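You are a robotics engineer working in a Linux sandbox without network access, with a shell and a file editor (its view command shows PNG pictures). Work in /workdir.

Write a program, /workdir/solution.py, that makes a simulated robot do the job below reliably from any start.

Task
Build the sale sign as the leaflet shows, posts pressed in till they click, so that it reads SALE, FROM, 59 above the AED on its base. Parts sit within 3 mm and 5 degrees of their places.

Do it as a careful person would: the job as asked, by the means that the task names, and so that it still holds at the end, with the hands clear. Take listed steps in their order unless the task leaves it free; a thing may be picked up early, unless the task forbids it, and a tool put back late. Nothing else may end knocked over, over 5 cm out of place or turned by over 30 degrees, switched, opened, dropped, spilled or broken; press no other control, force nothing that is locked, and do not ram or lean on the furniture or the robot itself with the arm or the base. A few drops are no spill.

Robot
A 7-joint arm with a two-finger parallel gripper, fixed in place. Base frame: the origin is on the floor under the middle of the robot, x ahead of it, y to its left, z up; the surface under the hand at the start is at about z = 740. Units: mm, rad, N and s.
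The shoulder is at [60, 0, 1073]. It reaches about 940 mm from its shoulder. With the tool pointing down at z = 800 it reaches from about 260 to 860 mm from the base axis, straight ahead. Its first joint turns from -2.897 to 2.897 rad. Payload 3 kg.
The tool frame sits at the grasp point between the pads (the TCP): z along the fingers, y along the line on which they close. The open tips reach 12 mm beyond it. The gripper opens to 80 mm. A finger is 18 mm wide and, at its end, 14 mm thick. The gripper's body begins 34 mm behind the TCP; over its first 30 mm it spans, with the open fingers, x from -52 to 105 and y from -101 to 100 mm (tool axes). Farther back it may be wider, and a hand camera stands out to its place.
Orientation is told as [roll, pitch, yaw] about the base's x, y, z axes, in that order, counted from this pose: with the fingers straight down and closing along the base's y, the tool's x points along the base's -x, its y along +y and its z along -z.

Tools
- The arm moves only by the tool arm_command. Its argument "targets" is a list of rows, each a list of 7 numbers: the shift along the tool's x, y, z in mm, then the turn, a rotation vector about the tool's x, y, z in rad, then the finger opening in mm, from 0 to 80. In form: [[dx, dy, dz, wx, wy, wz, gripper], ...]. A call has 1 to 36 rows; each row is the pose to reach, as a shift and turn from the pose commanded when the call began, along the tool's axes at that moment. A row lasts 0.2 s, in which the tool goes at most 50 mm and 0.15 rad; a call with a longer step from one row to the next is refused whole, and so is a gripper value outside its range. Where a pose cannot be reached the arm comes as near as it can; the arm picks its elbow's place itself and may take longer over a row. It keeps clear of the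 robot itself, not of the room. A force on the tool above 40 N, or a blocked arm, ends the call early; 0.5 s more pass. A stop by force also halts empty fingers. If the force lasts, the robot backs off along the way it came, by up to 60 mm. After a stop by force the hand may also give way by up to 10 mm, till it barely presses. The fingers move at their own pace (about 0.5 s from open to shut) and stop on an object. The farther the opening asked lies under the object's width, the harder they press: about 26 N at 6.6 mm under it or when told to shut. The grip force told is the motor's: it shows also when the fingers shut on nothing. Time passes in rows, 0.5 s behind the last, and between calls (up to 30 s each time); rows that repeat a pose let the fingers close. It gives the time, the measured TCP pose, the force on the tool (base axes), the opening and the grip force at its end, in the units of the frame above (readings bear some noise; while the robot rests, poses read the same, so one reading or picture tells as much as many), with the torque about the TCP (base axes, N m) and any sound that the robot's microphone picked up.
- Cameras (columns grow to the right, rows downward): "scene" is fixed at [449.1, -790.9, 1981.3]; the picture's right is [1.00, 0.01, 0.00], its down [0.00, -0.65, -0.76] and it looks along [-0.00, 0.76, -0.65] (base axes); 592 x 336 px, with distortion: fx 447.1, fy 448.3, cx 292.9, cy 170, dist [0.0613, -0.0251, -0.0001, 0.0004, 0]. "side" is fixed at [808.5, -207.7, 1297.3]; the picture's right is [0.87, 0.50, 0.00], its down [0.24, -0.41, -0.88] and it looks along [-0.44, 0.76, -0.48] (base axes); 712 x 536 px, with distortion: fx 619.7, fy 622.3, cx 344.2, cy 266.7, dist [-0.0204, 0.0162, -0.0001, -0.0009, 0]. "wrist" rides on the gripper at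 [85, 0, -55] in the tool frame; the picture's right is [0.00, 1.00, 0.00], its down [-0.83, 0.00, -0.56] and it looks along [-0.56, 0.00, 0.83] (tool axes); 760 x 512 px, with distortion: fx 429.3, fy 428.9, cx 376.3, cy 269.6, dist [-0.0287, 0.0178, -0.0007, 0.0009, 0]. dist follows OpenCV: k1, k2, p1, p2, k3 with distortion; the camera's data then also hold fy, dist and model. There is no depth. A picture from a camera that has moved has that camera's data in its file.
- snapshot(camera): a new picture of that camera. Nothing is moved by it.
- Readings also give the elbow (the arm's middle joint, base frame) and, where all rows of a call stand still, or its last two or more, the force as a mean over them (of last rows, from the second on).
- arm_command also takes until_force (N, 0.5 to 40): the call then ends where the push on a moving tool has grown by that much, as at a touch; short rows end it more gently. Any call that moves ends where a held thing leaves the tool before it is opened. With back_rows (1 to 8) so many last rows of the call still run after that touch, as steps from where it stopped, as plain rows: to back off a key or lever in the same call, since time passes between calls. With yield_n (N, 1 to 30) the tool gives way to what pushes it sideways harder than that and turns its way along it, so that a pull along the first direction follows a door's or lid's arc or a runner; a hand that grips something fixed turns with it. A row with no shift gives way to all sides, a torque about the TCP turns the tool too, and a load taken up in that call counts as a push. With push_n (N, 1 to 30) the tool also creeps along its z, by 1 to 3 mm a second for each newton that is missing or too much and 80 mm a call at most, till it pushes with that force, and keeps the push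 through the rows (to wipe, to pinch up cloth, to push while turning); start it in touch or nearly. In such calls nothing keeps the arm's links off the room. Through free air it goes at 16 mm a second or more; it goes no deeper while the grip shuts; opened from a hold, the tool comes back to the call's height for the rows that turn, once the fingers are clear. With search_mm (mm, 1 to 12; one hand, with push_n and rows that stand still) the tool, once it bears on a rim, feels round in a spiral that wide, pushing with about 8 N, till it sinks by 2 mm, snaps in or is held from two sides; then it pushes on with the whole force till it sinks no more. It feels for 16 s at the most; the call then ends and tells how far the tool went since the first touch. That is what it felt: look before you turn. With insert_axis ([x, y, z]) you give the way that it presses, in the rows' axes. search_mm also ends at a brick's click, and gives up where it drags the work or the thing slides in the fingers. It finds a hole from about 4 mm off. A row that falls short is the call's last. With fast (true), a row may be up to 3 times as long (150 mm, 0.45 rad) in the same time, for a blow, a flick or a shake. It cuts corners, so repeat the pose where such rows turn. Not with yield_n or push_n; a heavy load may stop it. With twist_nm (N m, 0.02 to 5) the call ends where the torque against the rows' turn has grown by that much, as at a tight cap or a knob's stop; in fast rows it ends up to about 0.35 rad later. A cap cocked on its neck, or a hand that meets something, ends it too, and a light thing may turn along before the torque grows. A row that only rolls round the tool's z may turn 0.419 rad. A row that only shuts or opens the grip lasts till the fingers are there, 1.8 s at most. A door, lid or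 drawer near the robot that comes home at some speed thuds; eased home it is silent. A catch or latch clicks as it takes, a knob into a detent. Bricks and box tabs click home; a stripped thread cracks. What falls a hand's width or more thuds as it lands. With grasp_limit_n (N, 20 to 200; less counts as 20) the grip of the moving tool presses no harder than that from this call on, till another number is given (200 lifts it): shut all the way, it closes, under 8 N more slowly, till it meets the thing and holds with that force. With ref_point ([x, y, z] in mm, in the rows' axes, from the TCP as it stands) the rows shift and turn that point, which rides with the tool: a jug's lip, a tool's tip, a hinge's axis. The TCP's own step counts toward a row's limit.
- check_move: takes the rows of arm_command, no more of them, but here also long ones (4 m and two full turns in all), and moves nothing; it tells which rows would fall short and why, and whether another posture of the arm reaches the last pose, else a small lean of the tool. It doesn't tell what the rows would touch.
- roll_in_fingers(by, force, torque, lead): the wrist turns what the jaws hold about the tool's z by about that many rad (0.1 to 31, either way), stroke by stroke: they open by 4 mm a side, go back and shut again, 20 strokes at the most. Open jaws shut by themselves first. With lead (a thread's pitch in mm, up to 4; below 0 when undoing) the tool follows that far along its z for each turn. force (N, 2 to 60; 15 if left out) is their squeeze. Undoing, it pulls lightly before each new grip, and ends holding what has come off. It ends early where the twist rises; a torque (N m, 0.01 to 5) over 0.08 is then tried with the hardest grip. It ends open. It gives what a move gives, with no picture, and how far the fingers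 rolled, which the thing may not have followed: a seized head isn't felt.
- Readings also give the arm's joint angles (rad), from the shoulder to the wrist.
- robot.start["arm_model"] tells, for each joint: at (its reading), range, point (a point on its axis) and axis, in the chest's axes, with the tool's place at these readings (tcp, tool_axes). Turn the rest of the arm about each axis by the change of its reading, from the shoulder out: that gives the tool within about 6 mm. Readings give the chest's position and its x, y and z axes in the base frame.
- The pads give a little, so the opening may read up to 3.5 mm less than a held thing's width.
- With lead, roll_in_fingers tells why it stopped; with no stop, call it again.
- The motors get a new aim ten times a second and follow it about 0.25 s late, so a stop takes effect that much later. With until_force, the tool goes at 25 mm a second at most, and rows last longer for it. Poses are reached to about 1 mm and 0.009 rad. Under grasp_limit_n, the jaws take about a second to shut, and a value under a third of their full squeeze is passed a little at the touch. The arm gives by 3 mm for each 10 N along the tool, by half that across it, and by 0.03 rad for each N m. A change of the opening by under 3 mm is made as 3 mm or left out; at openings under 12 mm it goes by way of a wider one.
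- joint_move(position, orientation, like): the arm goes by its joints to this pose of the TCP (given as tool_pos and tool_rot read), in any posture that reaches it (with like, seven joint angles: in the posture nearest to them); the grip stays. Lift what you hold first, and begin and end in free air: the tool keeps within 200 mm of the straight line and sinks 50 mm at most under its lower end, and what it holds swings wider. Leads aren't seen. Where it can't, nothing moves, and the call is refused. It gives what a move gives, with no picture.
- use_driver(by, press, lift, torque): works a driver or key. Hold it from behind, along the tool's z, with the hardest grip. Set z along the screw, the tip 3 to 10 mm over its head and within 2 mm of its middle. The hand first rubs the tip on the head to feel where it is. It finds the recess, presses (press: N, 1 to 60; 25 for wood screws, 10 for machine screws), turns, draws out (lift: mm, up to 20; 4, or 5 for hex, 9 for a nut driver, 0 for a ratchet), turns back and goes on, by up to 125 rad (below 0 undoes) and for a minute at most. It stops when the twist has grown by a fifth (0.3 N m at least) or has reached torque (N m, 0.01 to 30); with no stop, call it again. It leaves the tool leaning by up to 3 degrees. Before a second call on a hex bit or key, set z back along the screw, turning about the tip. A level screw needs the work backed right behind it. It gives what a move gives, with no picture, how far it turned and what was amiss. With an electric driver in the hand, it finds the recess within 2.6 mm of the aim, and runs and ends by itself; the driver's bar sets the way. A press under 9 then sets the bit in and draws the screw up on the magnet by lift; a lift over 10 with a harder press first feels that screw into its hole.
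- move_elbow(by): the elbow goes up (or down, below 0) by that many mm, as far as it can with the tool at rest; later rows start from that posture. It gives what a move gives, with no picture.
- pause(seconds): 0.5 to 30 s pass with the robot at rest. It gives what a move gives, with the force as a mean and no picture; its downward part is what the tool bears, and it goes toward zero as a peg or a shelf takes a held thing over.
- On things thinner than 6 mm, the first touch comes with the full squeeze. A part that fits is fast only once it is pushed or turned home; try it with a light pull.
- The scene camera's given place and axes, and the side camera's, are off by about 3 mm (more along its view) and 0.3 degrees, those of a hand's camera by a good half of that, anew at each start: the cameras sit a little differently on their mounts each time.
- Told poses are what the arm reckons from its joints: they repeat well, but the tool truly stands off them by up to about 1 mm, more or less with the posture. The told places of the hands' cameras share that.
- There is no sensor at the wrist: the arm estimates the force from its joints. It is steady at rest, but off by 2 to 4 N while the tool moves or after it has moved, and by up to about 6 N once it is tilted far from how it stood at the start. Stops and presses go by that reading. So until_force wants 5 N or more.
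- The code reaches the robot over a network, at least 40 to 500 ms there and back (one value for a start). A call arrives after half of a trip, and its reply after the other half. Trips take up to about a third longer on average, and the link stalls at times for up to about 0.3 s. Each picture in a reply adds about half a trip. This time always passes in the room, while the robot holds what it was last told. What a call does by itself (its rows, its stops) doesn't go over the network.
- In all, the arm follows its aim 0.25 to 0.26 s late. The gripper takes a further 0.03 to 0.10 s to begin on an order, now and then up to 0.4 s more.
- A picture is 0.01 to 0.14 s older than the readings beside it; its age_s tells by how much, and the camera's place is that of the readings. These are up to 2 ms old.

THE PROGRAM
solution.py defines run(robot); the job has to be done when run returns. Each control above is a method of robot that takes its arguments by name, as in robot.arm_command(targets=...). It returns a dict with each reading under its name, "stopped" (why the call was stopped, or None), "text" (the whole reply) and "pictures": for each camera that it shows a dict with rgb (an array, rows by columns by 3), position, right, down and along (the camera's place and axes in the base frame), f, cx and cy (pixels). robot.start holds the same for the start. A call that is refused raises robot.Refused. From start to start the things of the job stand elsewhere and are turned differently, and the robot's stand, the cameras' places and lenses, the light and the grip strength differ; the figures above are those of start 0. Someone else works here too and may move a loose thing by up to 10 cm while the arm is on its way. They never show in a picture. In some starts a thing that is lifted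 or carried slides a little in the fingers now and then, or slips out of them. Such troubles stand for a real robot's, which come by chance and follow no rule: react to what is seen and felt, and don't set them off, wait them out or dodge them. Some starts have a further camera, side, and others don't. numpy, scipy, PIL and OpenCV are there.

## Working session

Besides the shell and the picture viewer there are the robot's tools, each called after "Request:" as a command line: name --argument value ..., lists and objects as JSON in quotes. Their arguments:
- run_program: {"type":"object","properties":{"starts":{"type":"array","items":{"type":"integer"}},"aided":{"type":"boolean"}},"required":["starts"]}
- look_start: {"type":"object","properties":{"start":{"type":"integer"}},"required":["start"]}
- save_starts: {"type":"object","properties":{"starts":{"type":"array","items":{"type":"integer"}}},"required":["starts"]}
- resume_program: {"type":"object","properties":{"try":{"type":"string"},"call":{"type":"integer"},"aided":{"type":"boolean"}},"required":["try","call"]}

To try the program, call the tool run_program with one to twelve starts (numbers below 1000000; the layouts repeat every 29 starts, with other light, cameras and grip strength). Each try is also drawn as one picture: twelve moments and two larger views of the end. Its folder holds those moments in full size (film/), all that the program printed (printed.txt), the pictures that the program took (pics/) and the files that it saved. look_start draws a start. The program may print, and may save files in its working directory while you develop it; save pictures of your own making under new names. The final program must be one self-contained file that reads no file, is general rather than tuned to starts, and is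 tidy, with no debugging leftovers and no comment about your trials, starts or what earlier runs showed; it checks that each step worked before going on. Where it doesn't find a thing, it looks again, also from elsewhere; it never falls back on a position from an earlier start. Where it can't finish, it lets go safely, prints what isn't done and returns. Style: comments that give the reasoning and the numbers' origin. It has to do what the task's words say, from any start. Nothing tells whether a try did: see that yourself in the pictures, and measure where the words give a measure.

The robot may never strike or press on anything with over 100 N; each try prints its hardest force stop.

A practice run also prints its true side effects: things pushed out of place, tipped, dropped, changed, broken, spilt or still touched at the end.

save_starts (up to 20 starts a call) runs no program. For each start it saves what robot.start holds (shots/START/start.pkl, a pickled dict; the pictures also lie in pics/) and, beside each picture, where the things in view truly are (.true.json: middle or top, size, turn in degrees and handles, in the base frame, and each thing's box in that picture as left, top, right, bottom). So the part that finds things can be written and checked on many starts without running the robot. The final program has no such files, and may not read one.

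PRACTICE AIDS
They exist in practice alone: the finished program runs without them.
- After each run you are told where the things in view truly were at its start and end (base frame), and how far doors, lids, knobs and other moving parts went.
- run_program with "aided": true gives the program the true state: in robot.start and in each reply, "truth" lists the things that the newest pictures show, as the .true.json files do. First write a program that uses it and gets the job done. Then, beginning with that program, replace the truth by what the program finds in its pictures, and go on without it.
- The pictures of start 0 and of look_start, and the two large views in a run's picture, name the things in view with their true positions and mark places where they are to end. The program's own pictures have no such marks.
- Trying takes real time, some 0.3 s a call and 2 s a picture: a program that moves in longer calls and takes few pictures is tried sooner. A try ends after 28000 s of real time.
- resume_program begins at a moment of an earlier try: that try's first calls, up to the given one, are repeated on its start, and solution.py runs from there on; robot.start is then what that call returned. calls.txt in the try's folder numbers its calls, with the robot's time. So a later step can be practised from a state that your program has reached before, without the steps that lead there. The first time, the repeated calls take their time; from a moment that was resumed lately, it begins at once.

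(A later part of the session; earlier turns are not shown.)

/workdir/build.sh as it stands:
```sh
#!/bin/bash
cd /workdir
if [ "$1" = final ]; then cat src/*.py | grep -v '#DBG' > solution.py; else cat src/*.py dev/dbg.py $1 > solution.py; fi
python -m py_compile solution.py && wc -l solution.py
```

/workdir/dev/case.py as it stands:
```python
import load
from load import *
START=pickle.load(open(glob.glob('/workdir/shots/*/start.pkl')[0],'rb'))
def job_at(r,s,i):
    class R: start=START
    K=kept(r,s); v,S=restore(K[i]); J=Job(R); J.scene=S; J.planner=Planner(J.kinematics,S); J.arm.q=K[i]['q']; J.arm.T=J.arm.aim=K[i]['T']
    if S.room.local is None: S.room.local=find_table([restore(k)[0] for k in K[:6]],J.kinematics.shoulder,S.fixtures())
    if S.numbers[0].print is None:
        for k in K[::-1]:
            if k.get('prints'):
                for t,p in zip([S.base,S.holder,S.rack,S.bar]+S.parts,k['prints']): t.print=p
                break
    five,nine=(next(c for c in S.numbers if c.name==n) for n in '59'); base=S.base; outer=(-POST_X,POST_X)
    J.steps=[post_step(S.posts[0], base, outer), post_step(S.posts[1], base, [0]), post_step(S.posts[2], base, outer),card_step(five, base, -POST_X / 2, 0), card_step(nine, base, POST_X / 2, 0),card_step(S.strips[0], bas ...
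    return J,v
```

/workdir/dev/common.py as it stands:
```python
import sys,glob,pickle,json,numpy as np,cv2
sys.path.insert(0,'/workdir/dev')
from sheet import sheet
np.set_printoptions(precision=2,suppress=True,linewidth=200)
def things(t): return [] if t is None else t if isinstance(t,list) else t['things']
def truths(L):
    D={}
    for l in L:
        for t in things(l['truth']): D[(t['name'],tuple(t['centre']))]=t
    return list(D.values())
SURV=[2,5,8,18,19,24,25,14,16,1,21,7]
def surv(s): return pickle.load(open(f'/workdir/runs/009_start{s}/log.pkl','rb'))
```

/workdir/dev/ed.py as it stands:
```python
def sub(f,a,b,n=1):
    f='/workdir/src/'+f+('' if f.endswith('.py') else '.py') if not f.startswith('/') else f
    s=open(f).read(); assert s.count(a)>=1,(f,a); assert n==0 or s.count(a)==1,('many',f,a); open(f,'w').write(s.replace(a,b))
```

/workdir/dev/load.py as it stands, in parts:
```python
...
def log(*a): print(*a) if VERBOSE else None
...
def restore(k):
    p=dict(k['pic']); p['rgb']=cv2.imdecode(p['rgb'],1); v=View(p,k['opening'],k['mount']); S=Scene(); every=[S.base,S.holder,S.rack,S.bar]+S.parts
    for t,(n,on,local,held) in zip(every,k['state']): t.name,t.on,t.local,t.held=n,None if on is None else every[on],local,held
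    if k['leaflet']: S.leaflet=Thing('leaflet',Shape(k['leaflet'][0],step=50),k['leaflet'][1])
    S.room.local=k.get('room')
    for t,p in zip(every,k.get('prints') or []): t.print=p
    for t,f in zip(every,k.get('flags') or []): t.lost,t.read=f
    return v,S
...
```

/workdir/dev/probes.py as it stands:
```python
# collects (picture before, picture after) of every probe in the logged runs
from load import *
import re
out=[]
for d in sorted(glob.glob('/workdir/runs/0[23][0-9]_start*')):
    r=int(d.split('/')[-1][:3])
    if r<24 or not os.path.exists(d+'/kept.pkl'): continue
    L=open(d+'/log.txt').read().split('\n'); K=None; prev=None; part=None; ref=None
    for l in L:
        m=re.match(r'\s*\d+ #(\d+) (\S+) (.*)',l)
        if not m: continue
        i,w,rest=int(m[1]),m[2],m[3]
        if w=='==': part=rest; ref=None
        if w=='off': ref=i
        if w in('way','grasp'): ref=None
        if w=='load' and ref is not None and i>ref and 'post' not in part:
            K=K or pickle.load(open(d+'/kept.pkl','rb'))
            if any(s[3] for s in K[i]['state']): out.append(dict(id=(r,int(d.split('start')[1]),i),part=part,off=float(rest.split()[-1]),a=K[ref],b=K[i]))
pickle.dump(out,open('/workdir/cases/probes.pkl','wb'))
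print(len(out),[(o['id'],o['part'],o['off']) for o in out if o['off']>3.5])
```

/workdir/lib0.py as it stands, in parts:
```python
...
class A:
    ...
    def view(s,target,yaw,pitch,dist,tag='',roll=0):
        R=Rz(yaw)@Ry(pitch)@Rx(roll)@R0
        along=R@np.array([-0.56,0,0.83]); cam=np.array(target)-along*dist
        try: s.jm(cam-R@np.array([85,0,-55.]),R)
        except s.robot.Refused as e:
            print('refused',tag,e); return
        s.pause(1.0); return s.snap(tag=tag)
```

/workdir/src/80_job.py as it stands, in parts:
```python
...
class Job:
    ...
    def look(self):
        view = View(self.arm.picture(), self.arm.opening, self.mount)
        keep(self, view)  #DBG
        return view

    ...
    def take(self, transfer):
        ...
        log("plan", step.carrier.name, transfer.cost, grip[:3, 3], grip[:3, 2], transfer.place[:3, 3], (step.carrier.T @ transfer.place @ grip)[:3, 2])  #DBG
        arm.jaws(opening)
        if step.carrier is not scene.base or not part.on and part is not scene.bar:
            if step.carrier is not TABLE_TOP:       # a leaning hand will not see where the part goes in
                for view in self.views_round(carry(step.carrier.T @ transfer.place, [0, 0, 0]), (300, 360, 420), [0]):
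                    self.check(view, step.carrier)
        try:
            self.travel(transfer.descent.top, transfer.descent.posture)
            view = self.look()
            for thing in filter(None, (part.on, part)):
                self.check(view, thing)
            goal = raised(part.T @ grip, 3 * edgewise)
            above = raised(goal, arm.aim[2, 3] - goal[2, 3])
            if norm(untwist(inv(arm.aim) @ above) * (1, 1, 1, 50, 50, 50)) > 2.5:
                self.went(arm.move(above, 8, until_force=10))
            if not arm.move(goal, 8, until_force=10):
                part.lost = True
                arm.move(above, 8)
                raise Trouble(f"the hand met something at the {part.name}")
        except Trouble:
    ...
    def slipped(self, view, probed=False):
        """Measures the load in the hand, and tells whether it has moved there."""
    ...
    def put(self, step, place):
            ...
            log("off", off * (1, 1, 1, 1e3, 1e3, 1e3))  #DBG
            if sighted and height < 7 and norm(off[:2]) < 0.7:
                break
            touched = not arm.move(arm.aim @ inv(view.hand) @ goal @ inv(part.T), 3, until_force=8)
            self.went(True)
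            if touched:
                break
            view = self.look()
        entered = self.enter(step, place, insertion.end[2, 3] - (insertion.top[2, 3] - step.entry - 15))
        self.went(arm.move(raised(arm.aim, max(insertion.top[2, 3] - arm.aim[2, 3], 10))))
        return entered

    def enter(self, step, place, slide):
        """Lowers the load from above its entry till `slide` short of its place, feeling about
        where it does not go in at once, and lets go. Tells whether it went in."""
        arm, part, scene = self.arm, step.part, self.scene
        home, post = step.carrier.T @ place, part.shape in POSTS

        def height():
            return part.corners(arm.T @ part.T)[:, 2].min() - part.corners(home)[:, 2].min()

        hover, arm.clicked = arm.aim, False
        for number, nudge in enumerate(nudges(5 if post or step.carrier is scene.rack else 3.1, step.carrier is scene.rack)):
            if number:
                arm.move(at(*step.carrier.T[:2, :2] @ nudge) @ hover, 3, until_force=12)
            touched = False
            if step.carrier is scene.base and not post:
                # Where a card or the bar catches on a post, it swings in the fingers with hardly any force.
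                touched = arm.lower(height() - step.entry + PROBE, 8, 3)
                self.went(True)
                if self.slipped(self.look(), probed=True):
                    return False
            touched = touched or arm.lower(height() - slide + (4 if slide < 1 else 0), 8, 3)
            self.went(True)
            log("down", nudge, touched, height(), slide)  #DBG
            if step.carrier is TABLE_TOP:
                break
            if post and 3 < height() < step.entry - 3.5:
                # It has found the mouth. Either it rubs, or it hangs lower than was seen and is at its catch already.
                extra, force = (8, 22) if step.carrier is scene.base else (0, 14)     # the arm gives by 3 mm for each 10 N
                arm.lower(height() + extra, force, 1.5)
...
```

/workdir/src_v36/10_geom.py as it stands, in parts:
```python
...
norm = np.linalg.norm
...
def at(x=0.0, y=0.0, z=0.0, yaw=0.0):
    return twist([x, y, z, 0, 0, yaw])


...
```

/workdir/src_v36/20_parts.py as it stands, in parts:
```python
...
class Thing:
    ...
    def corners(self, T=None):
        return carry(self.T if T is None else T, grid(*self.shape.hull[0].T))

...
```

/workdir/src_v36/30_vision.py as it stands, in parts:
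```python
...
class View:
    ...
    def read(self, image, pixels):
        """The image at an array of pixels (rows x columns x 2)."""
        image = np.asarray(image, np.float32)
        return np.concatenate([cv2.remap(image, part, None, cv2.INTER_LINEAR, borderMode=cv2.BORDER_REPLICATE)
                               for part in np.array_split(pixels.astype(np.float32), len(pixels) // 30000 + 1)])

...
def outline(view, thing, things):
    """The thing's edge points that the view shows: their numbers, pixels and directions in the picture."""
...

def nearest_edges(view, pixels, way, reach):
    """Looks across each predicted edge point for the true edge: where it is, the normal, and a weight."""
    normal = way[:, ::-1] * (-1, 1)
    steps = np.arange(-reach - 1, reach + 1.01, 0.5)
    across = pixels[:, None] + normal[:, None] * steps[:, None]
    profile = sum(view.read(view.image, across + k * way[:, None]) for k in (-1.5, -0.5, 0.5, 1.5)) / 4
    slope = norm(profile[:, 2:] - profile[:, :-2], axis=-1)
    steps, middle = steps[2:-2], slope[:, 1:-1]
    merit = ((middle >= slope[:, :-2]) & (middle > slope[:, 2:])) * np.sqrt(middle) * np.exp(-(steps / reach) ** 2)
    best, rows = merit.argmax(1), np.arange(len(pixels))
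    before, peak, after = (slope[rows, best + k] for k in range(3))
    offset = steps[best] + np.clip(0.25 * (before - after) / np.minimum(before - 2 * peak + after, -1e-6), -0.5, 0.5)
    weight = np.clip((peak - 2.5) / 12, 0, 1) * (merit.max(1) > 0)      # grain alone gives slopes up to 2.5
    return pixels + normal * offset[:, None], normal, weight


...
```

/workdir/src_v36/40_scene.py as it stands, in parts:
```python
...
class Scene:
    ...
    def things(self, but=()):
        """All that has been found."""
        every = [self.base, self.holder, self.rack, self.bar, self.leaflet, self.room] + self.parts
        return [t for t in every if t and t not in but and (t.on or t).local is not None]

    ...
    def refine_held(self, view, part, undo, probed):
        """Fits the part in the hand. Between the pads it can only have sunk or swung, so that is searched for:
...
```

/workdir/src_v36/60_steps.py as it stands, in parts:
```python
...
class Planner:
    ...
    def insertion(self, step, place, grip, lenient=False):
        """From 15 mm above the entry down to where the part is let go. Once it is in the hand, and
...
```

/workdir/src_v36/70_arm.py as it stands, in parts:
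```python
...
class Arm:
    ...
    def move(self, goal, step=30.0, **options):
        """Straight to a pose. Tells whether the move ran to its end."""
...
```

```bash
cd /workdir/dev && sed -i 's/^import re/import re,os/' probes.py && python probes.py; cat t_d.py
```

```text
360 [((25, 16, 41), '5', 6.99), ((25, 16, 62), 'FROM', 16.7), ((25, 16, 99), 'SALE', 11.02), ((25, 16, 103), 'SALE', 12.9), ((25, 16, 119), 'SALE', 10.68), ((25, 16, 125), 'SALE', 5.18), ((25, 18, 102), 'SALE', 10.58), ((25, 18, 106), 'SALE', 20.61), ((25, 21, 96), '9', 5.67), ((25, 21, 166), 'SALE', 10.43), ((25, 21, 170), 'SALE', 10.21), ((25, 26, 60), 'FROM', 16.98), ((25, 26, 74), 'SALE', 9.27), ((25, 26, 78), 'SALE', 8.61), ((25, 26, 87), 'SALE', 26.0), ((25, 26, 92), 'SALE', 29.24), ((25, 26, 100), 'SALE', 13.26), ((25, 26, 119), 'SALE', 7.46), ((25, 26, 123), 'SALE', 8.06), ((25, 26, 140), 'SALE', 8.39), ((25, 26, 144), 'SALE', 7.49), ((25, 26, 160), 'SALE', 7.77), ((27, 0, 132), 'top bar', 5.2), ((27, 10, 46), 'FROM', 14.58), ((27, 3, 39), '5', 4.66), ((27, 5, 73), 'FROM', 20.02), ((27, 6, 68), 'FROM', 4.29), ((28, 41, 48), 'FROM', 5.95), ((28, 42, 57), 'SALE', 8.96), ((28, 42, 61), 'SALE', 8.99), ((28, 42, 72), 'SALE', 6.82), ((28, 42, 75), 'SALE', 9.21), ((28, 43, 44), '9', 5.15), ((28, 43, 54), '9', 7.6), ((28, 43, 64), '9', 8.21), ((28, 43, 67), '9', 8.96), ((28, 43, 76), '9', 8.9), ((28, 45, 41), '9', 8.83), ((28, 45, 46), '9', 9.85), ((28, 48, 62), 'SALE', 8.29), ((28, 49, 40), '9', 9.92), ((28, 49, 58), 'SALE', 17.65), ((28, 49, 63), 'SALE', 5.68), ((28, 49, 143), 'SALE', 4.67), ((28, 51, 59), 'SALE', 12.02), ((28, 51, 65), 'SALE', 13.37), ((29, 60, 70), 'top bar', 3.55), ((31, 64, 63), '9', 4.59), ((31, 64, 64), '9', 4.3), ((31, 64, 65), '9', 5.12), ((31, 64, 81), '9', 5.96), ((33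, 15, 52), '9', 14.73), ((36, 87, 53), 'FROM', 10.29)]
from case import *
r,s,i=map(int,sys.argv[1:4])
J,v=job_at(r,s,i); S=J.scene; P=J.planner; step=next(st for st in J.steps if st.part.on is not S.base); part=step.part
print(part.name,part.T[2,:3].round(2),carry(part.T,part.shape.middle).round(0),part.read)
def slide(th,pl): print('SLIDE',th.name,pl[1],(carry(pl[2],th.shape.middle)-carry(th.T,th.shape.middle)).round(0),pl[0].end[:3,2].round(2)); th.T=pl[2]; th in S.parts and setattr(th,'T',th.flat())
J.slide=slide
for n in range(7):
    t=time.time()
    try: tr=J.plan(step,[])
    except GiveUp as e: print(e,time.time()-t); break
    if not tr: print('  t',time.time()-t); continue
    print(tr.step.carrier.name,tr.dead_end,round(tr.cost,2),tr.grip[:3,3].round(0),'take',(part.T@tr.grip)[:3,2].round(2),'put',(tr.step.carrier.T@tr.place@tr.grip)[:3,2].round(2),tr.place[:3,3].round(0),tr.place[2,:3].round(1),'t %.1f'%(time.time()-t))
    if tr.step.carrier is S.base: break
    part.on,part.local=None,tr.step.carrier.T@tr.place
    if tr.step.carrier is not TABLE_TOP: part.read=True
    S.seat(part)
```

```bash
cd /workdir/dev && cat > t_q.py <<'EOF'
from load import *
C=pickle.load(open('/workdir/cases/probes.pkl','rb')); R=[]
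def prof(view,part,pix,way):
    normal=way[:,::-1]*(-1,1); steps=np.arange(-9,9.1,1.0)
    across=pix[:,None]+normal[:,None]*steps[:,None]
    p=sum(view.read(view.image,across+k*way[:,None]) for k in (-1.5,-.5,.5,1.5)).mean(0)/4
    return np.diff(np.log(p+4),axis=0)
for o in C:
    va,Sa=restore(o['a']); vb,S=restore(o['b']); part=next(t for t in S.things() if t.held); pa=next(t for t in Sa.things() if t.held)
    start=part.T=pa.T
    i,pix,way=outline(va,pa,Sa.things()); sh=pa.shape
    m=(sh.along[i,1]>0)&(sh.edge[i,2]>sh.high[2]-0.1)
    if m.sum()==0: c=np.nan; s=0
    else:
        a,b=prof(va,pa,pix[m],way[m]),prof(vb,pa,pix[m],way[m]); c=2*(a*b).sum()/((a*a).sum()+(b*b).sum()); s=norm(a)
    part.T=start; S.refine_held(vb,part,np.eye(4),True); moved=norm((part.corners()-part.corners(start))[:,::2],axis=1).max()
    R.append((o['id'],o['part'],o['off'],moved,c,s,int(m.sum())))
pickle.dump(R,open('/tmp/Q.pkl','wb'))
for r in R:
    if r[3]>3.5 or r[2]>3.5: print(r[0],r[1],'%.1f %.1f  c %.2f s %.3f n %d'%r[2:])
for n in ('5','9','FROM','SALE','top bar'):
    c=np.array([r[4] for r in R if r[1]==n and r[3]<=3.5 and r[2]<=3.5]); print(n,len(c),np.isnan(c).sum(),np.nanpercentile(c,(5,10,25,50,75)).round(2))
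EOF
time python t_q.py
```

```text
(25, 16, 41) 5 7.0 0.6  c 0.98 s 0.282 n 4
(25, 16, 62) FROM 16.7 0.9  c 0.49 s 0.046 n 4
(25, 16, 99) SALE 11.0 0.3  c 0.88 s 0.165 n 4
(25, 16, 103) SALE 12.9 0.4  c 0.95 s 0.164 n 4
(25, 16, 119) SALE 10.7 0.3  c 0.88 s 0.174 n 4
(25, 16, 125) SALE 5.2 0.5  c 0.41 s 0.140 n 4
(25, 18, 102) SALE 10.6 0.2  c 0.99 s 0.182 n 4
(25, 18, 106) SALE 20.6 10.1  c -0.00 s 0.162 n 4
(25, 21, 96) 9 5.7 0.4  c 0.98 s 0.253 n 4
(25, 21, 166) SALE 10.4 0.2  c 0.95 s 0.235 n 4
(25, 21, 170) SALE 10.2 0.1  c 0.97 s 0.221 n 4
(25, 26, 60) FROM 17.0 0.1  c 0.92 s 0.044 n 4
(25, 26, 74) SALE 9.3 0.1  c 0.99 s 0.399 n 4
(25, 26, 78) SALE 8.6 0.1  c 0.99 s 0.375 n 4
(25, 26, 87) SALE 26.0 0.1  c 1.00 s 0.348 n 4
(25, 26, 92) SALE 29.2 0.2  c 0.96 s 0.351 n 4
(25, 26, 100) SALE 13.3 0.2  c 0.99 s 0.352 n 4
(25, 26, 119) SALE 7.5 0.1  c 1.00 s 0.116 n 4
(25, 26, 123) SALE 8.1 0.1  c 1.00 s 0.135 n 4
(25, 26, 140) SALE 8.4 0.3  c 0.98 s 0.115 n 4
(25, 26, 144) SALE 7.5 0.5  c 0.98 s 0.090 n 4
(25, 26, 160) SALE 7.8 0.3  c 0.99 s 0.087 n 4
(27, 0, 132) top bar 5.2 5.8  c 0.22 s 0.507 n 7
(27, 10, 46) FROM 14.6 0.1  c 0.57 s 0.061 n 4
(27, 3, 39) 5 4.7 0.1  c 0.94 s 0.142 n 4
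(27, 5, 73) FROM 20.0 0.3  c 0.87 s 0.064 n 4
(27, 6, 68) FROM 4.3 0.6  c 0.73 s 0.079 n 4
(28, 41, 48) FROM 6.0 0.1  c 0.99 s 0.106 n 4
(28, 42, 57) SALE 9.0 0.1  c 1.00 s 0.256 n 4
(28, 42, 61) SALE 9.0 0.2  c 0.98 s 0.274 n 4
(28, 42, 72) SALE 6.8 0.1  c 1.00 s 0.295 n 4
(28, 42, 75) SALE 9.2 0.2  c 1.00 s 0.273 n 4
(28, 43, 44) 9 5.2 0.1  c 0.98 s 0.262 n 4
(28, 43, 54) 9 7.6 0.9  c 0.03 s 0.218 n 4
(28, 43, 64) 9 8.2 0.2  c 0.93 s 0.202 n 4
(28, 43, 67) 9 9.0 1.7  c 0.02 s 0.213 n 4
(28, 43, 76) 9 8.9 0.4  c 0.97 s 0.172 n 4
(28, 45, 41) 9 8.8 0.6  c 0.99 s 0.144 n 4
(28, 45, 46) 9 9.8 0.7  c 0.99 s 0.144 n 4
(28, 48, 62) SALE 8.3 0.2  c 1.00 s 0.226 n 4
(28, 49, 40) 9 9.9 0.3  c 1.00 s 0.229 n 4
(28, 49, 58) SALE 17.6 0.1  c 1.00 s 0.360 n 4
(28, 49, 63) SALE 5.7 0.0  c 0.98 s 0.285 n 4
(28, 49, 143) SALE 4.7 0.2  c 0.99 s 0.132 n 4
(28, 51, 59) SALE 12.0 0.2  c 0.99 s 0.446 n 4
(28, 51, 65) SALE 13.4 0.1  c 0.99 s 0.279 n 4
(29, 59, 59) top bar 1.7 5.5  c 0.07 s 0.383 n 7
(29, 60, 70) top bar 3.5 0.4  c 1.00 s 0.429 n 7
(31, 64, 63) 9 4.6 0.3  c 0.99 s 0.319 n 4
(31, 64, 64) 9 4.3 0.1  c 0.98 s 0.319 n 4
(31, 64, 65) 9 5.1 0.3  c 0.99 s 0.319 n 4
(31, 64, 78) 9 3.5 4.0  c 0.00 s 0.314 n 4
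(31, 64, 80) 9 0.4 3.8  c 0.08 s 0.314 n 4
(31, 64, 81) 9 6.0 5.3  c 0.14 s 0.314 n 4
(33, 15, 52) 9 14.7 0.5  c 0.37 s 0.042 n 4
(36, 82, 104) FROM 3.0 6.3  c 0.14 s 0.012 n 4
(36, 87, 53) FROM 10.3 0.4  c 0.84 s 0.091 n 4
5 54 0 [0.94 0.96 0.97 0.98 0.99]
9 72 0 [0.06 0.31 0.96 0.98 0.99]
FROM 60 0 [-0.07  0.13  0.84  0.96  0.99]
SALE 67 1 [0.22 0.86 0.97 0.99 0.99]
top bar 50 0 [0.81 0.95 0.99 1.   1.  ]
real	0m22.840s
user	0m22.475s
sys	0m0.325s
```

```bash
cd /workdir/dev && cat > e.py <<'EOF'
from ed import sub
sub('30_vision','''def nearest_edges(view, pixels, way, reach):''','''def unmoved(before, after, part):
    """Whether the top edge across a held part shows just as it did before. It is faint, but nothing hides it or lies beside it."""
    index, pixels, way = outline(before, part, [part])
    top = (part.shape.along[index, 1] > 0) & (part.shape.edge[index, 2] == part.shape.high[2])
    if not top.any():
        return False
    across = pixels[top, None] + (way[top, ::-1] * (-1, 1))[:, None] * np.arange(-9, 10)[:, None]
    a, b = (np.diff(np.log(view.read(view.image, across).mean(0) + 4), axis=0) for view in (before, after))
    log("unmoved", 2 * (a * b).sum() / ((a * a).sum() + (b * b).sum()))  #DBG
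    return 2 * (a * b).sum() > 0.6 * (a * a + b * b).sum()      # 1 would be the very same; a shift by 2 px leaves about 0.2


def nearest_edges(view, pixels, way, reach):''')
sub('80_job','''        entered = self.enter(step, place, insertion.end[2, 3] - (insertion.top[2, 3] - step.entry - 15))''',
'''        entered = self.enter(step, place, insertion.end[2, 3] - (insertion.top[2, 3] - step.entry - 15), view)''')
sub('80_job','''    def enter(self, step, place, slide):
        """Lowers the load from above its entry till `slide` short of its place, feeling about
        where it does not go in at once, and lets go. Tells whether it went in."""''','''    def enter(self, step, place, slide, before=None):
        """Lowers the load from above its entry till `slide` short of its place, feeling about where it
        does not go in at once, and lets go. Tells whether it went in. `before` is the last picture of it."""''')
sub('80_job','''            if number:
                arm.move(at(''','''            if post and number % 5 == 1:        # it may have sunk in the fingers since, or swung on the rim
                view = self.look()
                if self.slipped(view) or self.slipped(view, probed=True):
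                    return False
            if number:
                arm.move(at(''')
sub('80_job','''                if self.slipped(self.look(), probed=True):
                    return False
            touched = touched or''','''                view = self.look()
                if not unmoved(before, view, part) and self.slipped(view, probed=True):
                    return False
            touched = touched or''')
EOF
python e.py; cd .. && ./build.sh && cd dev && cat > t_q2.py <<'EOF'
from load import *
C=pickle.load(open('/workdir/cases/probes.pkl','rb')); Q={r[0]:r for r in pickle.load(open('/tmp/Q.pkl','rb'))}; n=0
for o in C:
    va,Sa=restore(o['a']); vb,S=restore(o['b']); pa=next(t for t in Sa.things() if t.held); u=unmoved(va,vb,pa); n+=u
    if u!=(Q[o['id']][4]>0.6): print(Q[o['id']],u)
print(n,len(C))
EOF
python t_q2.py
```

```text
2362 solution.py
319 360
```

Request:
run_program --starts '[88,89,90,91,92,93,94,95,96,97,98,99]'

```text
start 88: the program ran to its end; ended at 457 s after 243 calls; force stops 0; side effects: none; picture: runs/037_start88/film.png
truly, at the start (base frame, mm): sign base middle [435.0, 387.0, 757.0], turned -172.0 degrees; number nine card middle [227.0, 773.0, 798.0], turned -13.0 degrees; number five card middle [393.0, 736.0, 798.0], turned -13.0 degrees; red word strip middle [292.0, 631.0, 768.0], turned -13.0 degrees; white word strip middle [306.0, 689.0, 773.0], turned -13.0 degrees; black top bar middle [572.0, 537.0, 748.0], turned 119.0 degrees; long post middle [713.0, 281.0, 862.0], turned -76.0 degrees; short post middle [699.0, 339.0, 809.0], turned -76.0 degrees; long post middle [727.0, 223.0, 862.0], turned -76.0 degrees
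truly, at the end (base frame, mm): sign base middle [434.0, 387.0, 757.0], turned -171.0 degrees; number nine card middle [393.0, 381.0, 824.0], turned -171.0 degrees; number five card middle [476.0, 393.0, 824.0], turned -172.0 degrees; red word strip middle [434.0, 387.0, 894.0], turned -171.0 degrees; white word strip middle [434.0, 387.0, 939.0], turned -172.0 degrees; black top bar middle [435.0, 386.0, 974.0], turned 9.0 degrees; long post middle [515.0, 399.0, 868.0], turned 8.0 degrees; short post middle [434.0, 387.0, 814.0], turned 9.0 degrees; long post middle [354.0, 375.0, 868.0], turned -171.0 degrees; number three card middle [310.0, 755.0, 798.0], turned -13.0 degrees; card rack middle [296.0, 694.0, 751.0], turned -13.0 degrees; sale sign leaflet middle [768.0, 628.0, 873.0], turned -49.0 degrees
The sign is built.

start 89: the program ran to its end; ended at 472 s after 289 calls; force stops 0; side effects: none; picture: runs/037_start89/film.png
truly, at the start (base frame, mm): sign base middle [386.0, 454.0, 757.0], turned -79.0 degrees; number nine card middle [237.0, 832.0, 798.0], turned -38.0 degrees; number five card middle [370.0, 727.0, 798.0], turned -38.0 degrees; red word strip middle [234.0, 675.0, 768.0], turned -38.0 degrees; white word strip middle [271.0, 722.0, 773.0], turned -38.0 degrees; black top bar middle [701.0, 601.0, 748.0], turned 147.0 degrees; long post middle [676.0, 370.0, 862.0], turned -74.0 degrees; short post middle [660.0, 428.0, 809.0], turned -74.0 degrees; long post middle [693.0, 312.0, 862.0], turned -74.0 degrees; number three card middle [304.0, 779.0, 798.0], turned -38.0 degrees; card rack middle [265.0, 730.0, 751.0], turned -38.0 degrees
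truly, at the end (base frame, mm): sign base middle [386.0, 454.0, 757.0], turned -79.0 degrees; number nine card middle [393.0, 414.0, 824.0], turned -79.0 degrees; number five card middle [378.0, 495.0, 824.0], turned -79.0 degrees; red word strip middle [386.0, 454.0, 894.0], turned -79.0 degrees; white word strip middle [386.0, 454.0, 939.0], turned -79.0 degrees; black top bar middle [386.0, 453.0, 974.0], turned -79.0 degrees; long post middle [401.0, 374.0, 868.0], turned 101.0 degrees; short post middle [386.0, 454.0, 814.0], turned -79.0 degrees; long post middle [370.0, 534.0, 868.0], turned 101.0 degrees
The sign is built.

start 90: the program ran to its end; ended at 450 s after 263 calls; force stops 0; side effects: none; picture: runs/037_start90/film.png
truly, at the start (base frame, mm): sign base middle [508.0, 559.0, 757.0], turned 42.0 degrees; number nine card middle [281.0, 832.0, 798.0], turned -40.0 degrees; number five card middle [411.0, 723.0, 798.0], turned -40.0 degrees; red word strip middle [274.0, 675.0, 768.0], turned -40.0 degrees; white word strip middle [312.0, 721.0, 773.0], turned -40.0 degrees; black top bar middle [527.0, 333.0, 748.0], turned -30.0 degrees; long post middle [693.0, 424.0, 862.0], turned -52.0 degrees; short post middle [656.0, 471.0, 809.0], turned -52.0 degrees; long post middle [730.0, 377.0, 862.0], turned -52.0 degrees; card rack middle [306.0, 730.0, 751.0], turned -40.0 degrees; number three card middle [346.0, 778.0, 798.0], turned -40.0 degrees
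truly, at the end (base frame, mm): sign base middle [497.0, 546.0, 757.0], turned 42.0 degrees; number nine card middle [528.0, 574.0, 824.0], turned 42.0 degrees; number five card middle [466.0, 519.0, 824.0], turned 42.0 degrees; red word strip middle [497.0, 546.0, 894.0], turned 42.0 degrees; white word strip middle [497.0, 546.0, 939.0], turned 42.0 degrees; black top bar middle [497.0, 547.0, 974.0], turned -139.0 degrees; long post middle [436.0, 492.0, 868.0], turned 42.0 degrees; short post middle [497.0, 546.0, 814.0], turned -138.0 degrees; long post middle [558.0, 601.0, 868.0], turned 42.0 degrees; post holder middle [693.0, 424.0, 754.0], turned -52.0 degrees; sale sign leaflet middle [657.0, 745.0, 873.0], turned -47.0 degrees
The sign is built.

start 91: the program ran to its end; ended at 342 s after 158 calls; force stops 0; side effects: none; picture: runs/037_start91/film.png
truly, at the start (base frame, mm): sign base middle [507.0, 499.0, 757.0], turned 148.0 degrees; number nine card middle [129.0, 687.0, 798.0], turned -17.0 degrees; number five card middle [291.0, 636.0, 798.0], turned -17.0 degrees; red word strip middle [182.0, 539.0, 768.0], turned -17.0 degrees; white word strip middle [200.0, 597.0, 773.0], turned -17.0 degrees; black top bar middle [581.0, 177.0, 748.0], turned -72.0 degrees; long post middle [730.0, 373.0, 862.0], turned -38.0 degrees; short post middle [683.0, 410.0, 809.0], turned -38.0 degrees; long post middle [777.0, 336.0, 862.0], turned -38.0 degrees
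truly, at the end (base frame, mm): sign base middle [507.0, 499.0, 757.0], turned 148.0 degrees; number nine card middle [129.0, 687.0, 798.0], turned -17.0 degrees; number five card middle [291.0, 636.0, 798.0], turned -17.0 degrees; red word strip middle [182.0, 539.0, 768.0], turned -17.0 degrees; white word strip middle [200.0, 597.0, 773.0], turned -17.0 degrees; black top bar middle [581.0, 177.0, 748.0], turned -72.0 degrees; long post middle [576.0, 456.0, 868.0], turned -32.0 degrees; short post middle [507.0, 499.0, 814.0], turned -32.0 degrees; long post middle [762.0, 332.0, 880.0], turned -26.0 degrees; post holder middle [730.0, 373.0, 754.0], turned -38.0 degrees; sale sign leaflet middle [780.0, 607.0, 873.0], turned -50.0 degrees
Trying again: the second long post slipped out of the fingers.
Cannot go on: cannot find the second long post.
Not in place: second long post, 5, 9, FROM, SALE, top bar.

start 92: the program ran to its end; ended at 714 s after 348 calls; force stops 0; side effects: none; picture: runs/037_start92/film.png
truly, at the start (base frame, mm): sign base middle [389.0, 493.0, 757.0], turned -129.0 degrees; number nine card middle [187.0, 745.0, 798.0], turned -54.0 degrees; number five card middle [286.0, 607.0, 798.0], turned -54.0 degrees; red word strip middle [141.0, 595.0, 768.0], turned -54.0 degrees; white word strip middle [190.0, 630.0, 773.0], turned -54.0 degrees; black top bar middle [576.0, 605.0, 748.0], turned 91.0 degrees; long post middle [529.0, 333.0, 862.0], turned -72.0 degrees; short post middle [510.0, 390.0, 809.0], turned -72.0 degrees; long post middle [548.0, 276.0, 862.0], turned -72.0 degrees; number three card middle [237.0, 676.0, 798.0], turned -54.0 degrees; card rack middle [186.0, 640.0, 751.0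], turned -54.0 degrees
truly, at the end (base frame, mm): sign base middle [389.0, 493.0, 757.0], turned -129.0 degrees; number nine card middle [363.0, 461.0, 824.0], turned -130.0 degrees; number five card middle [416.0, 524.0, 824.0], turned -129.0 degrees; red word strip middle [389.0, 493.0, 894.0], turned -130.0 degrees; white word strip middle [390.0, 493.0, 939.0], turned -130.0 degrees; black top bar middle [389.0, 493.0, 974.0], turned 51.0 degrees; long post middle [338.0, 430.0, 868.0], turned -130.0 degrees; short post middle [389.0, 493.0, 814.0], turned -129.0 degrees; long post middle [441.0, 556.0, 868.0], turned 50.0 degrees; number three card middle [236.0, 675.0, 798.0], turned -55.0 degrees; card rack middle [185.0, 639.0, 751.0], turned -55.0 degrees
The SALE has shifted in the fingers, so it is set down and taken anew.
The sign is built.

start 93: the program ran to its end; ended at 493 s after 238 calls; force stops 0; side effects: none; picture: runs/037_start93/film.png
truly, at the start (base frame, mm): sign base middle [369.0, 413.0, 757.0], turned -108.0 degrees; number nine card middle [111.0, 781.0, 798.0], turned -16.0 degrees; number five card middle [274.0, 735.0, 798.0], turned -16.0 degrees; red word strip middle [168.0, 635.0, 768.0], turned -16.0 degrees; white word strip middle [185.0, 692.0, 773.0], turned -16.0 degrees; black top bar middle [523.0, 216.0, 748.0], turned 64.0 degrees; long post middle [641.0, 492.0, 862.0], turned -32.0 degrees; short post middle [590.0, 524.0, 809.0], turned -32.0 degrees; long post middle [691.0, 461.0, 862.0], turned -32.0 degrees
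truly, at the end (base frame, mm): sign base middle [369.0, 413.0, 757.0], turned -108.0 degrees; number nine card middle [357.0, 373.0, 824.0], turned -107.0 degrees; number five card middle [382.0, 452.0, 824.0], turned -108.0 degrees; red word strip middle [370.0, 413.0, 894.0], turned -108.0 degrees; white word strip middle [370.0, 413.0, 939.0], turned -108.0 degrees; black top bar middle [369.0, 413.0, 974.0], turned -108.0 degrees; long post middle [394.0, 491.0, 868.0], turned 72.0 degrees; short post middle [369.0, 413.0, 814.0], turned 72.0 degrees; long post middle [345.0, 335.0, 868.0], turned 73.0 degrees; number three card middle [193.0, 758.0, 798.0], turned -16.0 degrees; card rack middle [176.0, 697.0, 751.0], turned -16.0 degrees
The sign is built.

start 94: the program ran to its end; ended at 424 s after 241 calls; force stops 0; side effects: none; picture: runs/037_start94/film.png
truly, at the start (base frame, mm): sign base middle [436.0, 387.0, 757.0], turned -127.0 degrees; number nine card middle [276.0, 711.0, 798.0], turned -20.0 degrees; number five card middle [436.0, 653.0, 798.0], turned -20.0 degrees; red word strip middle [323.0, 561.0, 768.0], turned -20.0 degrees; white word strip middle [343.0, 618.0, 773.0], turned -20.0 degrees; black top bar middle [676.0, 261.0, 748.0], turned -49.0 degrees; long post middle [749.0, 345.0, 862.0], turned -21.0 degrees; short post middle [693.0, 367.0, 809.0], turned -21.0 degrees; long post middle [805.0, 323.0, 862.0], turned -21.0 degrees; card rack middle [335.0, 623.0, 751.0], turned -20.0 degrees
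truly, at the end (base frame, mm): sign base middle [436.0, 387.0, 757.0], turned -127.0 degrees; number nine card middle [411.0, 355.0, 824.0], turned -128.0 degrees; number five card middle [461.0, 420.0, 824.0], turned -128.0 degrees; red word strip middle [436.0, 387.0, 894.0], turned -127.0 degrees; white word strip middle [436.0, 387.0, 939.0], turned -127.0 degrees; black top bar middle [436.0, 388.0, 974.0], turned -128.0 degrees; long post middle [486.0, 452.0, 868.0], turned -128.0 degrees; short post middle [436.0, 387.0, 814.0], turned 53.0 degrees; long post middle [386.0, 322.0, 868.0], turned -127.0 degrees; number three card middle [356.0, 682.0, 798.0], turned -20.0 degrees; card rack middle [335.0, 623.0, 751.0], turned -20.0 degrees
The sign is built.

start 95: the program ran to its end; ended at 500 s after 267 calls; force stops 0; side effects: none; picture: runs/037_start95/film.png
truly, at the start (base frame, mm): sign base middle [435.0, 482.0, 757.0], turned 109.0 degrees; number nine card middle [159.0, 843.0, 798.0], turned -34.0 degrees; number five card middle [301.0, 748.0, 798.0], turned -34.0 degrees; red word strip middle [169.0, 686.0, 768.0], turned -34.0 degrees; white word strip middle [202.0, 736.0, 773.0], turned -34.0 degrees; black top bar middle [569.0, 591.0, 748.0], turned -52.0 degrees; long post middle [663.0, 370.0, 862.0], turned -49.0 degrees; short post middle [624.0, 416.0, 809.0], turned -49.0 degrees; long post middle [702.0, 325.0, 862.0], turned -49.0 degrees
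truly, at the end (base frame, mm): sign base middle [435.0, 482.0, 757.0], turned 109.0 degrees; number nine card middle [422.0, 522.0, 824.0], turned 109.0 degrees; number five card middle [448.0, 444.0, 824.0], turned 108.0 degrees; red word strip middle [436.0, 482.0, 894.0], turned 109.0 degrees; white word strip middle [435.0, 482.0, 939.0], turned 108.0 degrees; black top bar middle [436.0, 482.0, 974.0], turned -72.0 degrees; long post middle [461.0, 405.0, 868.0], turned 108.0 degrees; short post middle [435.0, 482.0, 814.0], turned -71.0 degrees; long post middle [409.0, 560.0, 868.0], turned 109.0 degrees; sale sign leaflet middle [720.0, 733.0, 873.0], turned -52.0 degrees; post holder middle [663.0, 370.0, 754.0], turned -49.0 degrees
Trying again: the FROM has shifted in the fingers.
The sign is built.

start 96: the program ran to its end; ended at 729 s after 397 calls; force stops 0; side effects: none; picture: runs/037_start96/film.png
truly, at the start (base frame, mm): sign base middle [416.0, 340.0, 757.0], turned -54.0 degrees; number nine card middle [312.0, 830.0, 798.0], turned -38.0 degrees; number five card middle [447.0, 726.0, 798.0], turned -38.0 degrees; red word strip middle [311.0, 673.0, 768.0], turned -38.0 degrees; white word strip middle [348.0, 720.0, 773.0], turned -38.0 degrees; black top bar middle [530.0, 486.0, 748.0], turned -66.0 degrees; long post middle [662.0, 292.0, 862.0], turned -35.0 degrees; short post middle [614.0, 326.0, 809.0], turned -35.0 degrees; long post middle [711.0, 257.0, 862.0], turned -35.0 degrees
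truly, at the end (base frame, mm): sign base middle [416.0, 340.0, 757.0], turned -54.0 degrees; number nine card middle [440.0, 306.0, 824.0], turned -55.0 degrees; number five card middle [392.0, 373.0, 824.0], turned -54.0 degrees; red word strip middle [416.0, 341.0, 894.0], turned -54.0 degrees; white word strip middle [417.0, 340.0, 939.0], turned -54.0 degrees; black top bar middle [416.0, 341.0, 974.0], turned -54.0 degrees; long post middle [369.0, 406.0, 868.0], turned 126.0 degrees; short post middle [416.0, 340.0, 814.0], turned 126.0 degrees; long post middle [464.0, 274.0, 868.0], turned -54.0 degrees
Trying again: the 5 slipped out of the fingers.
The sign is built.

start 97: the program ran to its end; ended at 541 s after 311 calls; force stops 0; side effects: none; picture: runs/037_start97/film.png
truly, at the start (base frame, mm): sign base middle [393.0, 442.0, 757.0], turned -145.0 degrees; number nine card middle [279.0, 773.0, 798.0], turned -61.0 degrees; number five card middle [362.0, 625.0, 798.0], turned -61.0 degrees; red word strip middle [217.0, 629.0, 768.0], turned -61.0 degrees; white word strip middle [269.0, 658.0, 773.0], turned -61.0 degrees; black top bar middle [524.0, 278.0, 748.0], turned 118.0 degrees; long post middle [662.0, 402.0, 862.0], turned -40.0 degrees; short post middle [616.0, 440.0, 809.0], turned -40.0 degrees; long post middle [708.0, 364.0, 862.0], turned -40.0 degrees; post holder middle [662.0, 402.0, 754.0], turned -40.0 degrees
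truly, at the end (base frame, mm): sign base middle [393.0, 442.0, 757.0], turned -145.0 degrees; number nine card middle [359.0, 419.0, 824.0], turned -146.0 degrees; number five card middle [426.0, 465.0, 824.0], turned -145.0 degrees; red word strip middle [393.0, 442.0, 894.0], turned -146.0 degrees; white word strip middle [392.0, 442.0, 939.0], turned -146.0 degrees; black top bar middle [393.0, 442.0, 974.0], turned -145.0 degrees; long post middle [460.0, 489.0, 868.0], turned -145.0 degrees; short post middle [393.0, 442.0, 814.0], turned 35.0 degrees; long post middle [326.0, 396.0, 868.0], turned 35.0 degrees; number three card middle [321.0, 699.0, 798.0], turned -61.0 degrees; card rack middle [267.0, 669.0, 751.0], turned -61.0 degrees
Trying again: the second long post slipped out of the fingers.
Trying again: the top bar slipped out of the fingers.
The sign is built.

start 98: the program ran to its end; ended at 1140 s after 566 calls; force stops 0; side effects: none; picture: runs/037_start98/film.png
truly, at the start (base frame, mm): sign base middle [506.0, 512.0, 757.0], turned 75.0 degrees; number nine card middle [220.0, 736.0, 798.0], turned -46.0 degrees; number five card middle [338.0, 613.0, 798.0], turned -46.0 degrees; red word strip middle [196.0, 581.0, 768.0], turned -46.0 degrees; white word strip middle [239.0, 622.0, 773.0], turned -46.0 degrees; black top bar middle [544.0, 209.0, 748.0], turned 126.0 degrees; long post middle [640.0, 309.0, 862.0], turned -33.0 degrees; short post middle [590.0, 342.0, 809.0], turned -33.0 degrees; long post middle [691.0, 276.0, 862.0], turned -33.0 degrees; post holder middle [640.0, 309.0, 754.0], turned -33.0 degrees
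truly, at the end (base frame, mm): sign base middle [506.0, 511.0, 757.0], turned 75.0 degrees; number nine card middle [516.0, 551.0, 824.0], turned 75.0 degrees; number five card middle [495.0, 471.0, 824.0], turned 75.0 degrees; red word strip middle [506.0, 511.0, 894.0], turned 75.0 degrees; white word strip middle [506.0, 512.0, 939.0], turned 75.0 degrees; black top bar middle [506.0, 511.0, 974.0], turned 75.0 degrees; long post middle [485.0, 433.0, 868.0], turned 75.0 degrees; short post middle [506.0, 511.0, 814.0], turned -105.0 degrees; long post middle [527.0, 590.0, 868.0], turned 75.0 degrees; sale sign leaflet middle [812.0, 606.0, 873.0], turned -46.0 degrees; post holder middle [640.0, 309.0, 754.0], turned -33.0 degrees
The short post has shifted in the fingers, so it is set down and taken anew.
Trying again: the short post slipped out of the fingers.
Trying again: the short post is not where it was.
Trying again: the short post slipped out of the fingers.
Trying again: the short post has shifted in the fingers.
The 5 has shifted in the fingers, so it is set down and taken anew.
Trying again: the 5 has shifted in the fingers.
Trying again: the 9 slipped out of the fingers.
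The sign is built.

start 99: the program ran to its end; ended at 563 s after 252 calls; force stops 0; side effects: none; picture: runs/037_start99/film.png
truly, at the start (base frame, mm): sign base middle [426.0, 486.0, 757.0], turned 26.0 degrees; number nine card middle [292.0, 792.0, 798.0], turned -63.0 degrees; number five card middle [369.0, 640.0, 798.0], turned -63.0 degrees; red word strip middle [224.0, 650.0, 768.0], turned -63.0 degrees; white word strip middle [277.0, 678.0, 773.0], turned -63.0 degrees; black top bar middle [571.0, 123.0, 748.0], turned -68.0 degrees; long post middle [624.0, 378.0, 862.0], turned -12.0 degrees; short post middle [565.0, 391.0, 809.0], turned -12.0 degrees; long post middle [682.0, 366.0, 862.0], turned -12.0 degrees
truly, at the end (base frame, mm): sign base middle [426.0, 486.0, 757.0], turned 26.0 degrees; number nine card middle [463.0, 504.0, 824.0], turned 26.0 degrees; number five card middle [388.0, 467.0, 824.0], turned 27.0 degrees; red word strip middle [426.0, 486.0, 894.0], turned 27.0 degrees; white word strip middle [425.0, 486.0, 939.0], turned 26.0 degrees; black top bar middle [426.0, 486.0, 974.0], turned -154.0 degrees; long post middle [353.0, 450.0, 868.0], turned 27.0 degrees; short post middle [426.0, 486.0, 814.0], turned -154.0 degrees; long post middle [499.0, 522.0, 868.0], turned 27.0 degrees; post holder middle [624.0, 378.0, 754.0], turned -12.0 degrees; sale sign leaflet middle [736.0, 572.0, 873.0], turned -50.0 degrees
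Trying again: the second long post slipped out of the fingers.
The sign is built.
```

```bash
cd /workdir && sed -n '/== second/,$p' runs/037_start91/log.txt | grep -v " way " | cut -c1-150 | head -70
```

```text
  152 #24 == second long post
  152 #24 plan base 1.44 [0.00 0.00 179.0] [0.15 0.00 -0.99] [82.0 0.00 34.0] [-0.13 0.08 -0.99]
  161 #25 check post holder 0.77 [-0.33 0.03 0.00 0.00 0.00 1.16]
  161 #25 check second long post 0.81 [0.16 -0.05 0.29 -0.27 4.35 -5.75]
  166 #26 grasp off [-0.32 -0.73 -0.04 0.91 3.90 9.08] 15.70
  168 #27 held (0.77 0.85 0.70 0.64 0.65 0.65 0.65 0.59 0.59) [0.15 -0.36 -11.7]
  168 #27 load 0.85 [0.15 0.22 -0.36 5.58 -11.7 1.04] 2.10
  172 #27   !! (stopped in row 4: the held thing left the tool; the commanded pose is now the measured one)
  174 #27 TROUBLE the second long post slipped out of the fingers
  174 #27 search second long post [747.9 324.2 854.1]
  190 #30   cand 0.39 0 2.11 0.39 [762.1 335.1 880.9] [-0.00 -0.01 1.00]
  190 #30   cand 0.33 0 -0.23 0.33 [762.5 335.2 878.0] [0.05 0.01 -1.00]
  190 #30   cand 0.28 0 3.17 0.22 [759.3 345.5 873.4] [0.00 -0.00 1.00]
  190 #30   cand 0.24 0 1.87 0.24 [759.4 345.3 876.1] [0.00 0.00 -1.00]
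  190 #30   cand 0.03 0 5.82 -0.16 [424.9 535.9 870.1] [-0.02 -0.05 1.00]
  190 #30   cand 0.05 0 0.71 0.05 [427.6 535.9 869.5] [0.02 0.15 -0.99]
  190 #30   cand 0.04 0 -1.46 0.04 [428.4 534.4 889.5] [0.01 -0.01 1.00]
  190 #30   cand 0.04 0 -4.83 0.04 [422.9 540.0 887.5] [-0.04 -0.05 -1.00]
  190 #30   cand 0.42 0 3.82 0.33 [762.3 335.2 879.2] [-0.00 -0.01 1.00]
  190 #30   cand 0.29 0 1.68 0.29 [762.4 335.3 872.1] [0.00 0.00 -1.00]
  190 #30   cand 0.25 0 4.78 0.11 [769.7 335.1 866.3] [0.00 -0.02 1.00]
  190 #30   cand 0.26 0 3.32 0.19 [776.2 349.4 862.3] [-0.00 0.07 -1.00]
  190 #30   cand 0.04 0 26.43 -1.18 [716.6 373.2 725.3] [-0.01 -1.00 -0.04]
  190 #30   cand 0.05 0 8.90 -0.30 [711.7 361.4 739.2] [-0.00 1.00 0.00]
  190 #30   cand 0.06 0 41.91 -1.94 [710.7 364.0 723.6] [-0.99 -0.00 0.15]
  190 #30   cand 0.11 0 32.71 -1.42 [707.9 360.1 724.5] [-1.00 -0.02 0.06]
  190 #30   cand 0.24 0 -6.09 0.24 [740.0 344.8 881.8] [-0.01 -0.06 -1.00]
  190 #30   cand 0.25 0 0.76 0.25 [765.0 328.8 882.5] [-0.09 -0.02 1.00]
  190 #30   cand 0.26 0 -6.45 0.26 [757.9 343.3 884.2] [0.03 -0.03 -1.00]
  190 #30   cand 0.28 0 -0.06 0.28 [759.6 338.4 883.3] [-0.02 0.05 1.00]
  190 #30   cand 0.21 0 4.91 0.07 [768.5 334.9 853.5] [0.01 -0.08 -1.00]
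  190 #30   cand 0.26 0 5.01 0.11 [767.8 336.6 864.3] [-0.03 -0.01 1.00]
  190 #30   cand 0.24 0 5.57 0.06 [753.3 347.7 855.2] [-0.03 -0.00 -1.00]
  190 #30   cand 0.22 0 3.59 0.14 [756.9 340.1 872.4] [-0.01 -0.02 1.00]
  190 #30   cand 0.20 0 1.22 0.20 [758.0 335.7 876.8] [-0.00 0.05 -1.00]
  190 #30   cand 0.18 0 -5.44 0.18 [759.7 344.2 888.5] [0.00 -0.07 1.00]
  190 #30   cand 0.28 0 -10.31 0.16 [760.7 333.9 888.1] [0.04 0.03 -1.00]
  190 #30   cand 0.31 0 -9.43 0.23 [758.7 335.1 892.3] [0.07 -0.03 1.00]
  190 #30 found 3 0.39 [762.0 335.1 878.4] ()
  222 #35   cand 0.41 0 -1.12 0.41 [756.5 331.8 883.9] [0.04 0.04 1.00]
  222 #35   cand 0.43 0 -2.49 0.43 [763.2 334.6 880.6] [-0.03 0.03 -1.00]
  222 #35   cand 0.29 0 6.12 0.08 [753.6 346.9 854.5] [0.10 -0.04 0.99]
  222 #35   cand 0.29 0 -4.26 0.29 [759.2 349.3 882.0] [-0.02 -0.05 -1.00]
  222 #35   cand 0.13 0 5.69 -0.06 [434.6 542.3 868.5] [0.07 0.11 0.99]
  222 #35   cand 0.12 0 2.50 0.10 [437.2 545.6 868.2] [0.19 -0.16 -0.97]
  222 #35   cand 0.17 0 3.20 0.11 [440.9 546.2 868.0] [0.16 -0.13 0.98]
  222 #35   cand 0.15 0 1.88 0.15 [448.2 549.0 868.9] [0.06 0.07 -1.00]
  222 #35   cand 0.42 0 6.28 0.20 [764.1 334.4 871.3] [-0.02 -0.06 1.00]
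  222 #35   cand 0.43 0 5.69 0.25 [765.0 334.8 872.4] [-0.02 0.06 -1.00]
  222 #35   cand 0.37 0 4.11 0.27 [773.7 345.4 867.9] [0.03 0.06 1.00]
  222 #35   cand 0.26 0 4.51 0.13 [772.4 339.0 867.6] [-0.12 -0.04 -0.99]
  222 #35   cand 0.38 0 1.33 0.38 [763.3 331.7 876.6] [0.00 -0.00 -1.00]
  222 #35   cand 0.39 0 4.28 0.28 [764.6 332.8 878.6] [-0.01 0.03 1.00]
  222 #35   cand 0.23 0 2.26 0.22 [740.4 337.0 875.1] [0.07 -0.02 -1.00]
  222 #35   cand 0.36 0 5.22 0.20 [760.6 336.9 877.5] [-0.03 -0.01 1.00]
  222 #35   cand 0.45 0 -0.47 0.45 [762.8 333.1 883.5] [0.00 -0.01 1.00]
  222 #35   cand 0.40 0 0.35 0.40 [764.7 334.3 877.7] [0.00 0.03 -1.00]
  222 #35   cand 0.36 0 0.95 0.36 [753.3 340.2 881.7] [-0.02 0.09 1.00]
  222 #35   cand 0.28 0 -7.15 0.28 [763.7 325.6 885.2] [-0.06 0.04 -1.00]
  222 #35   cand 0.27 0 -6.00 0.27 [748.2 330.6 883.5] [0.07 0.06 -1.00]
  222 #35   cand 0.40 0 -5.18 0.40 [751.8 333.6 888.1] [0.06 -0.02 1.00]
  222 #35   cand 0.35 0 -9.91 0.26 [757.2 329.6 887.5] [0.04 0.04 -1.00]
  222 #35   cand 0.41 0 -1.75 0.41 [760.1 332.0 884.5] [0.04 0.02 1.00]
  222 #35   cand 0.38 0 5.85 0.19 [766.7 332.6 872.5] [0.02 -0.05 1.00]
  222 #35   cand 0.42 0 1.91 0.42 [771.3 336.0 869.2] [-0.00 0.05 -1.00]
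  222 #35   cand 0.32 0 3.44 0.25 [770.8 344.4 868.7] [-0.03 0.01 1.00]
  222 #35   cand 0.27 0 0.30 0.27 [770.3 346.8 872.1] [-0.02 0.01 -1.00]
  222 #35 found 5 0.45 [762.8 333.1 881.0] ()
  255 #38   cand 0.29 0 1.39 0.29 [760.9 331.8 881.7] [0.02 -0.04 1.00]
  255 #38   cand 0.28 0 -4.77 0.28 [763.6 334.1 882.3] [0.06 0.00 -1.00]
```

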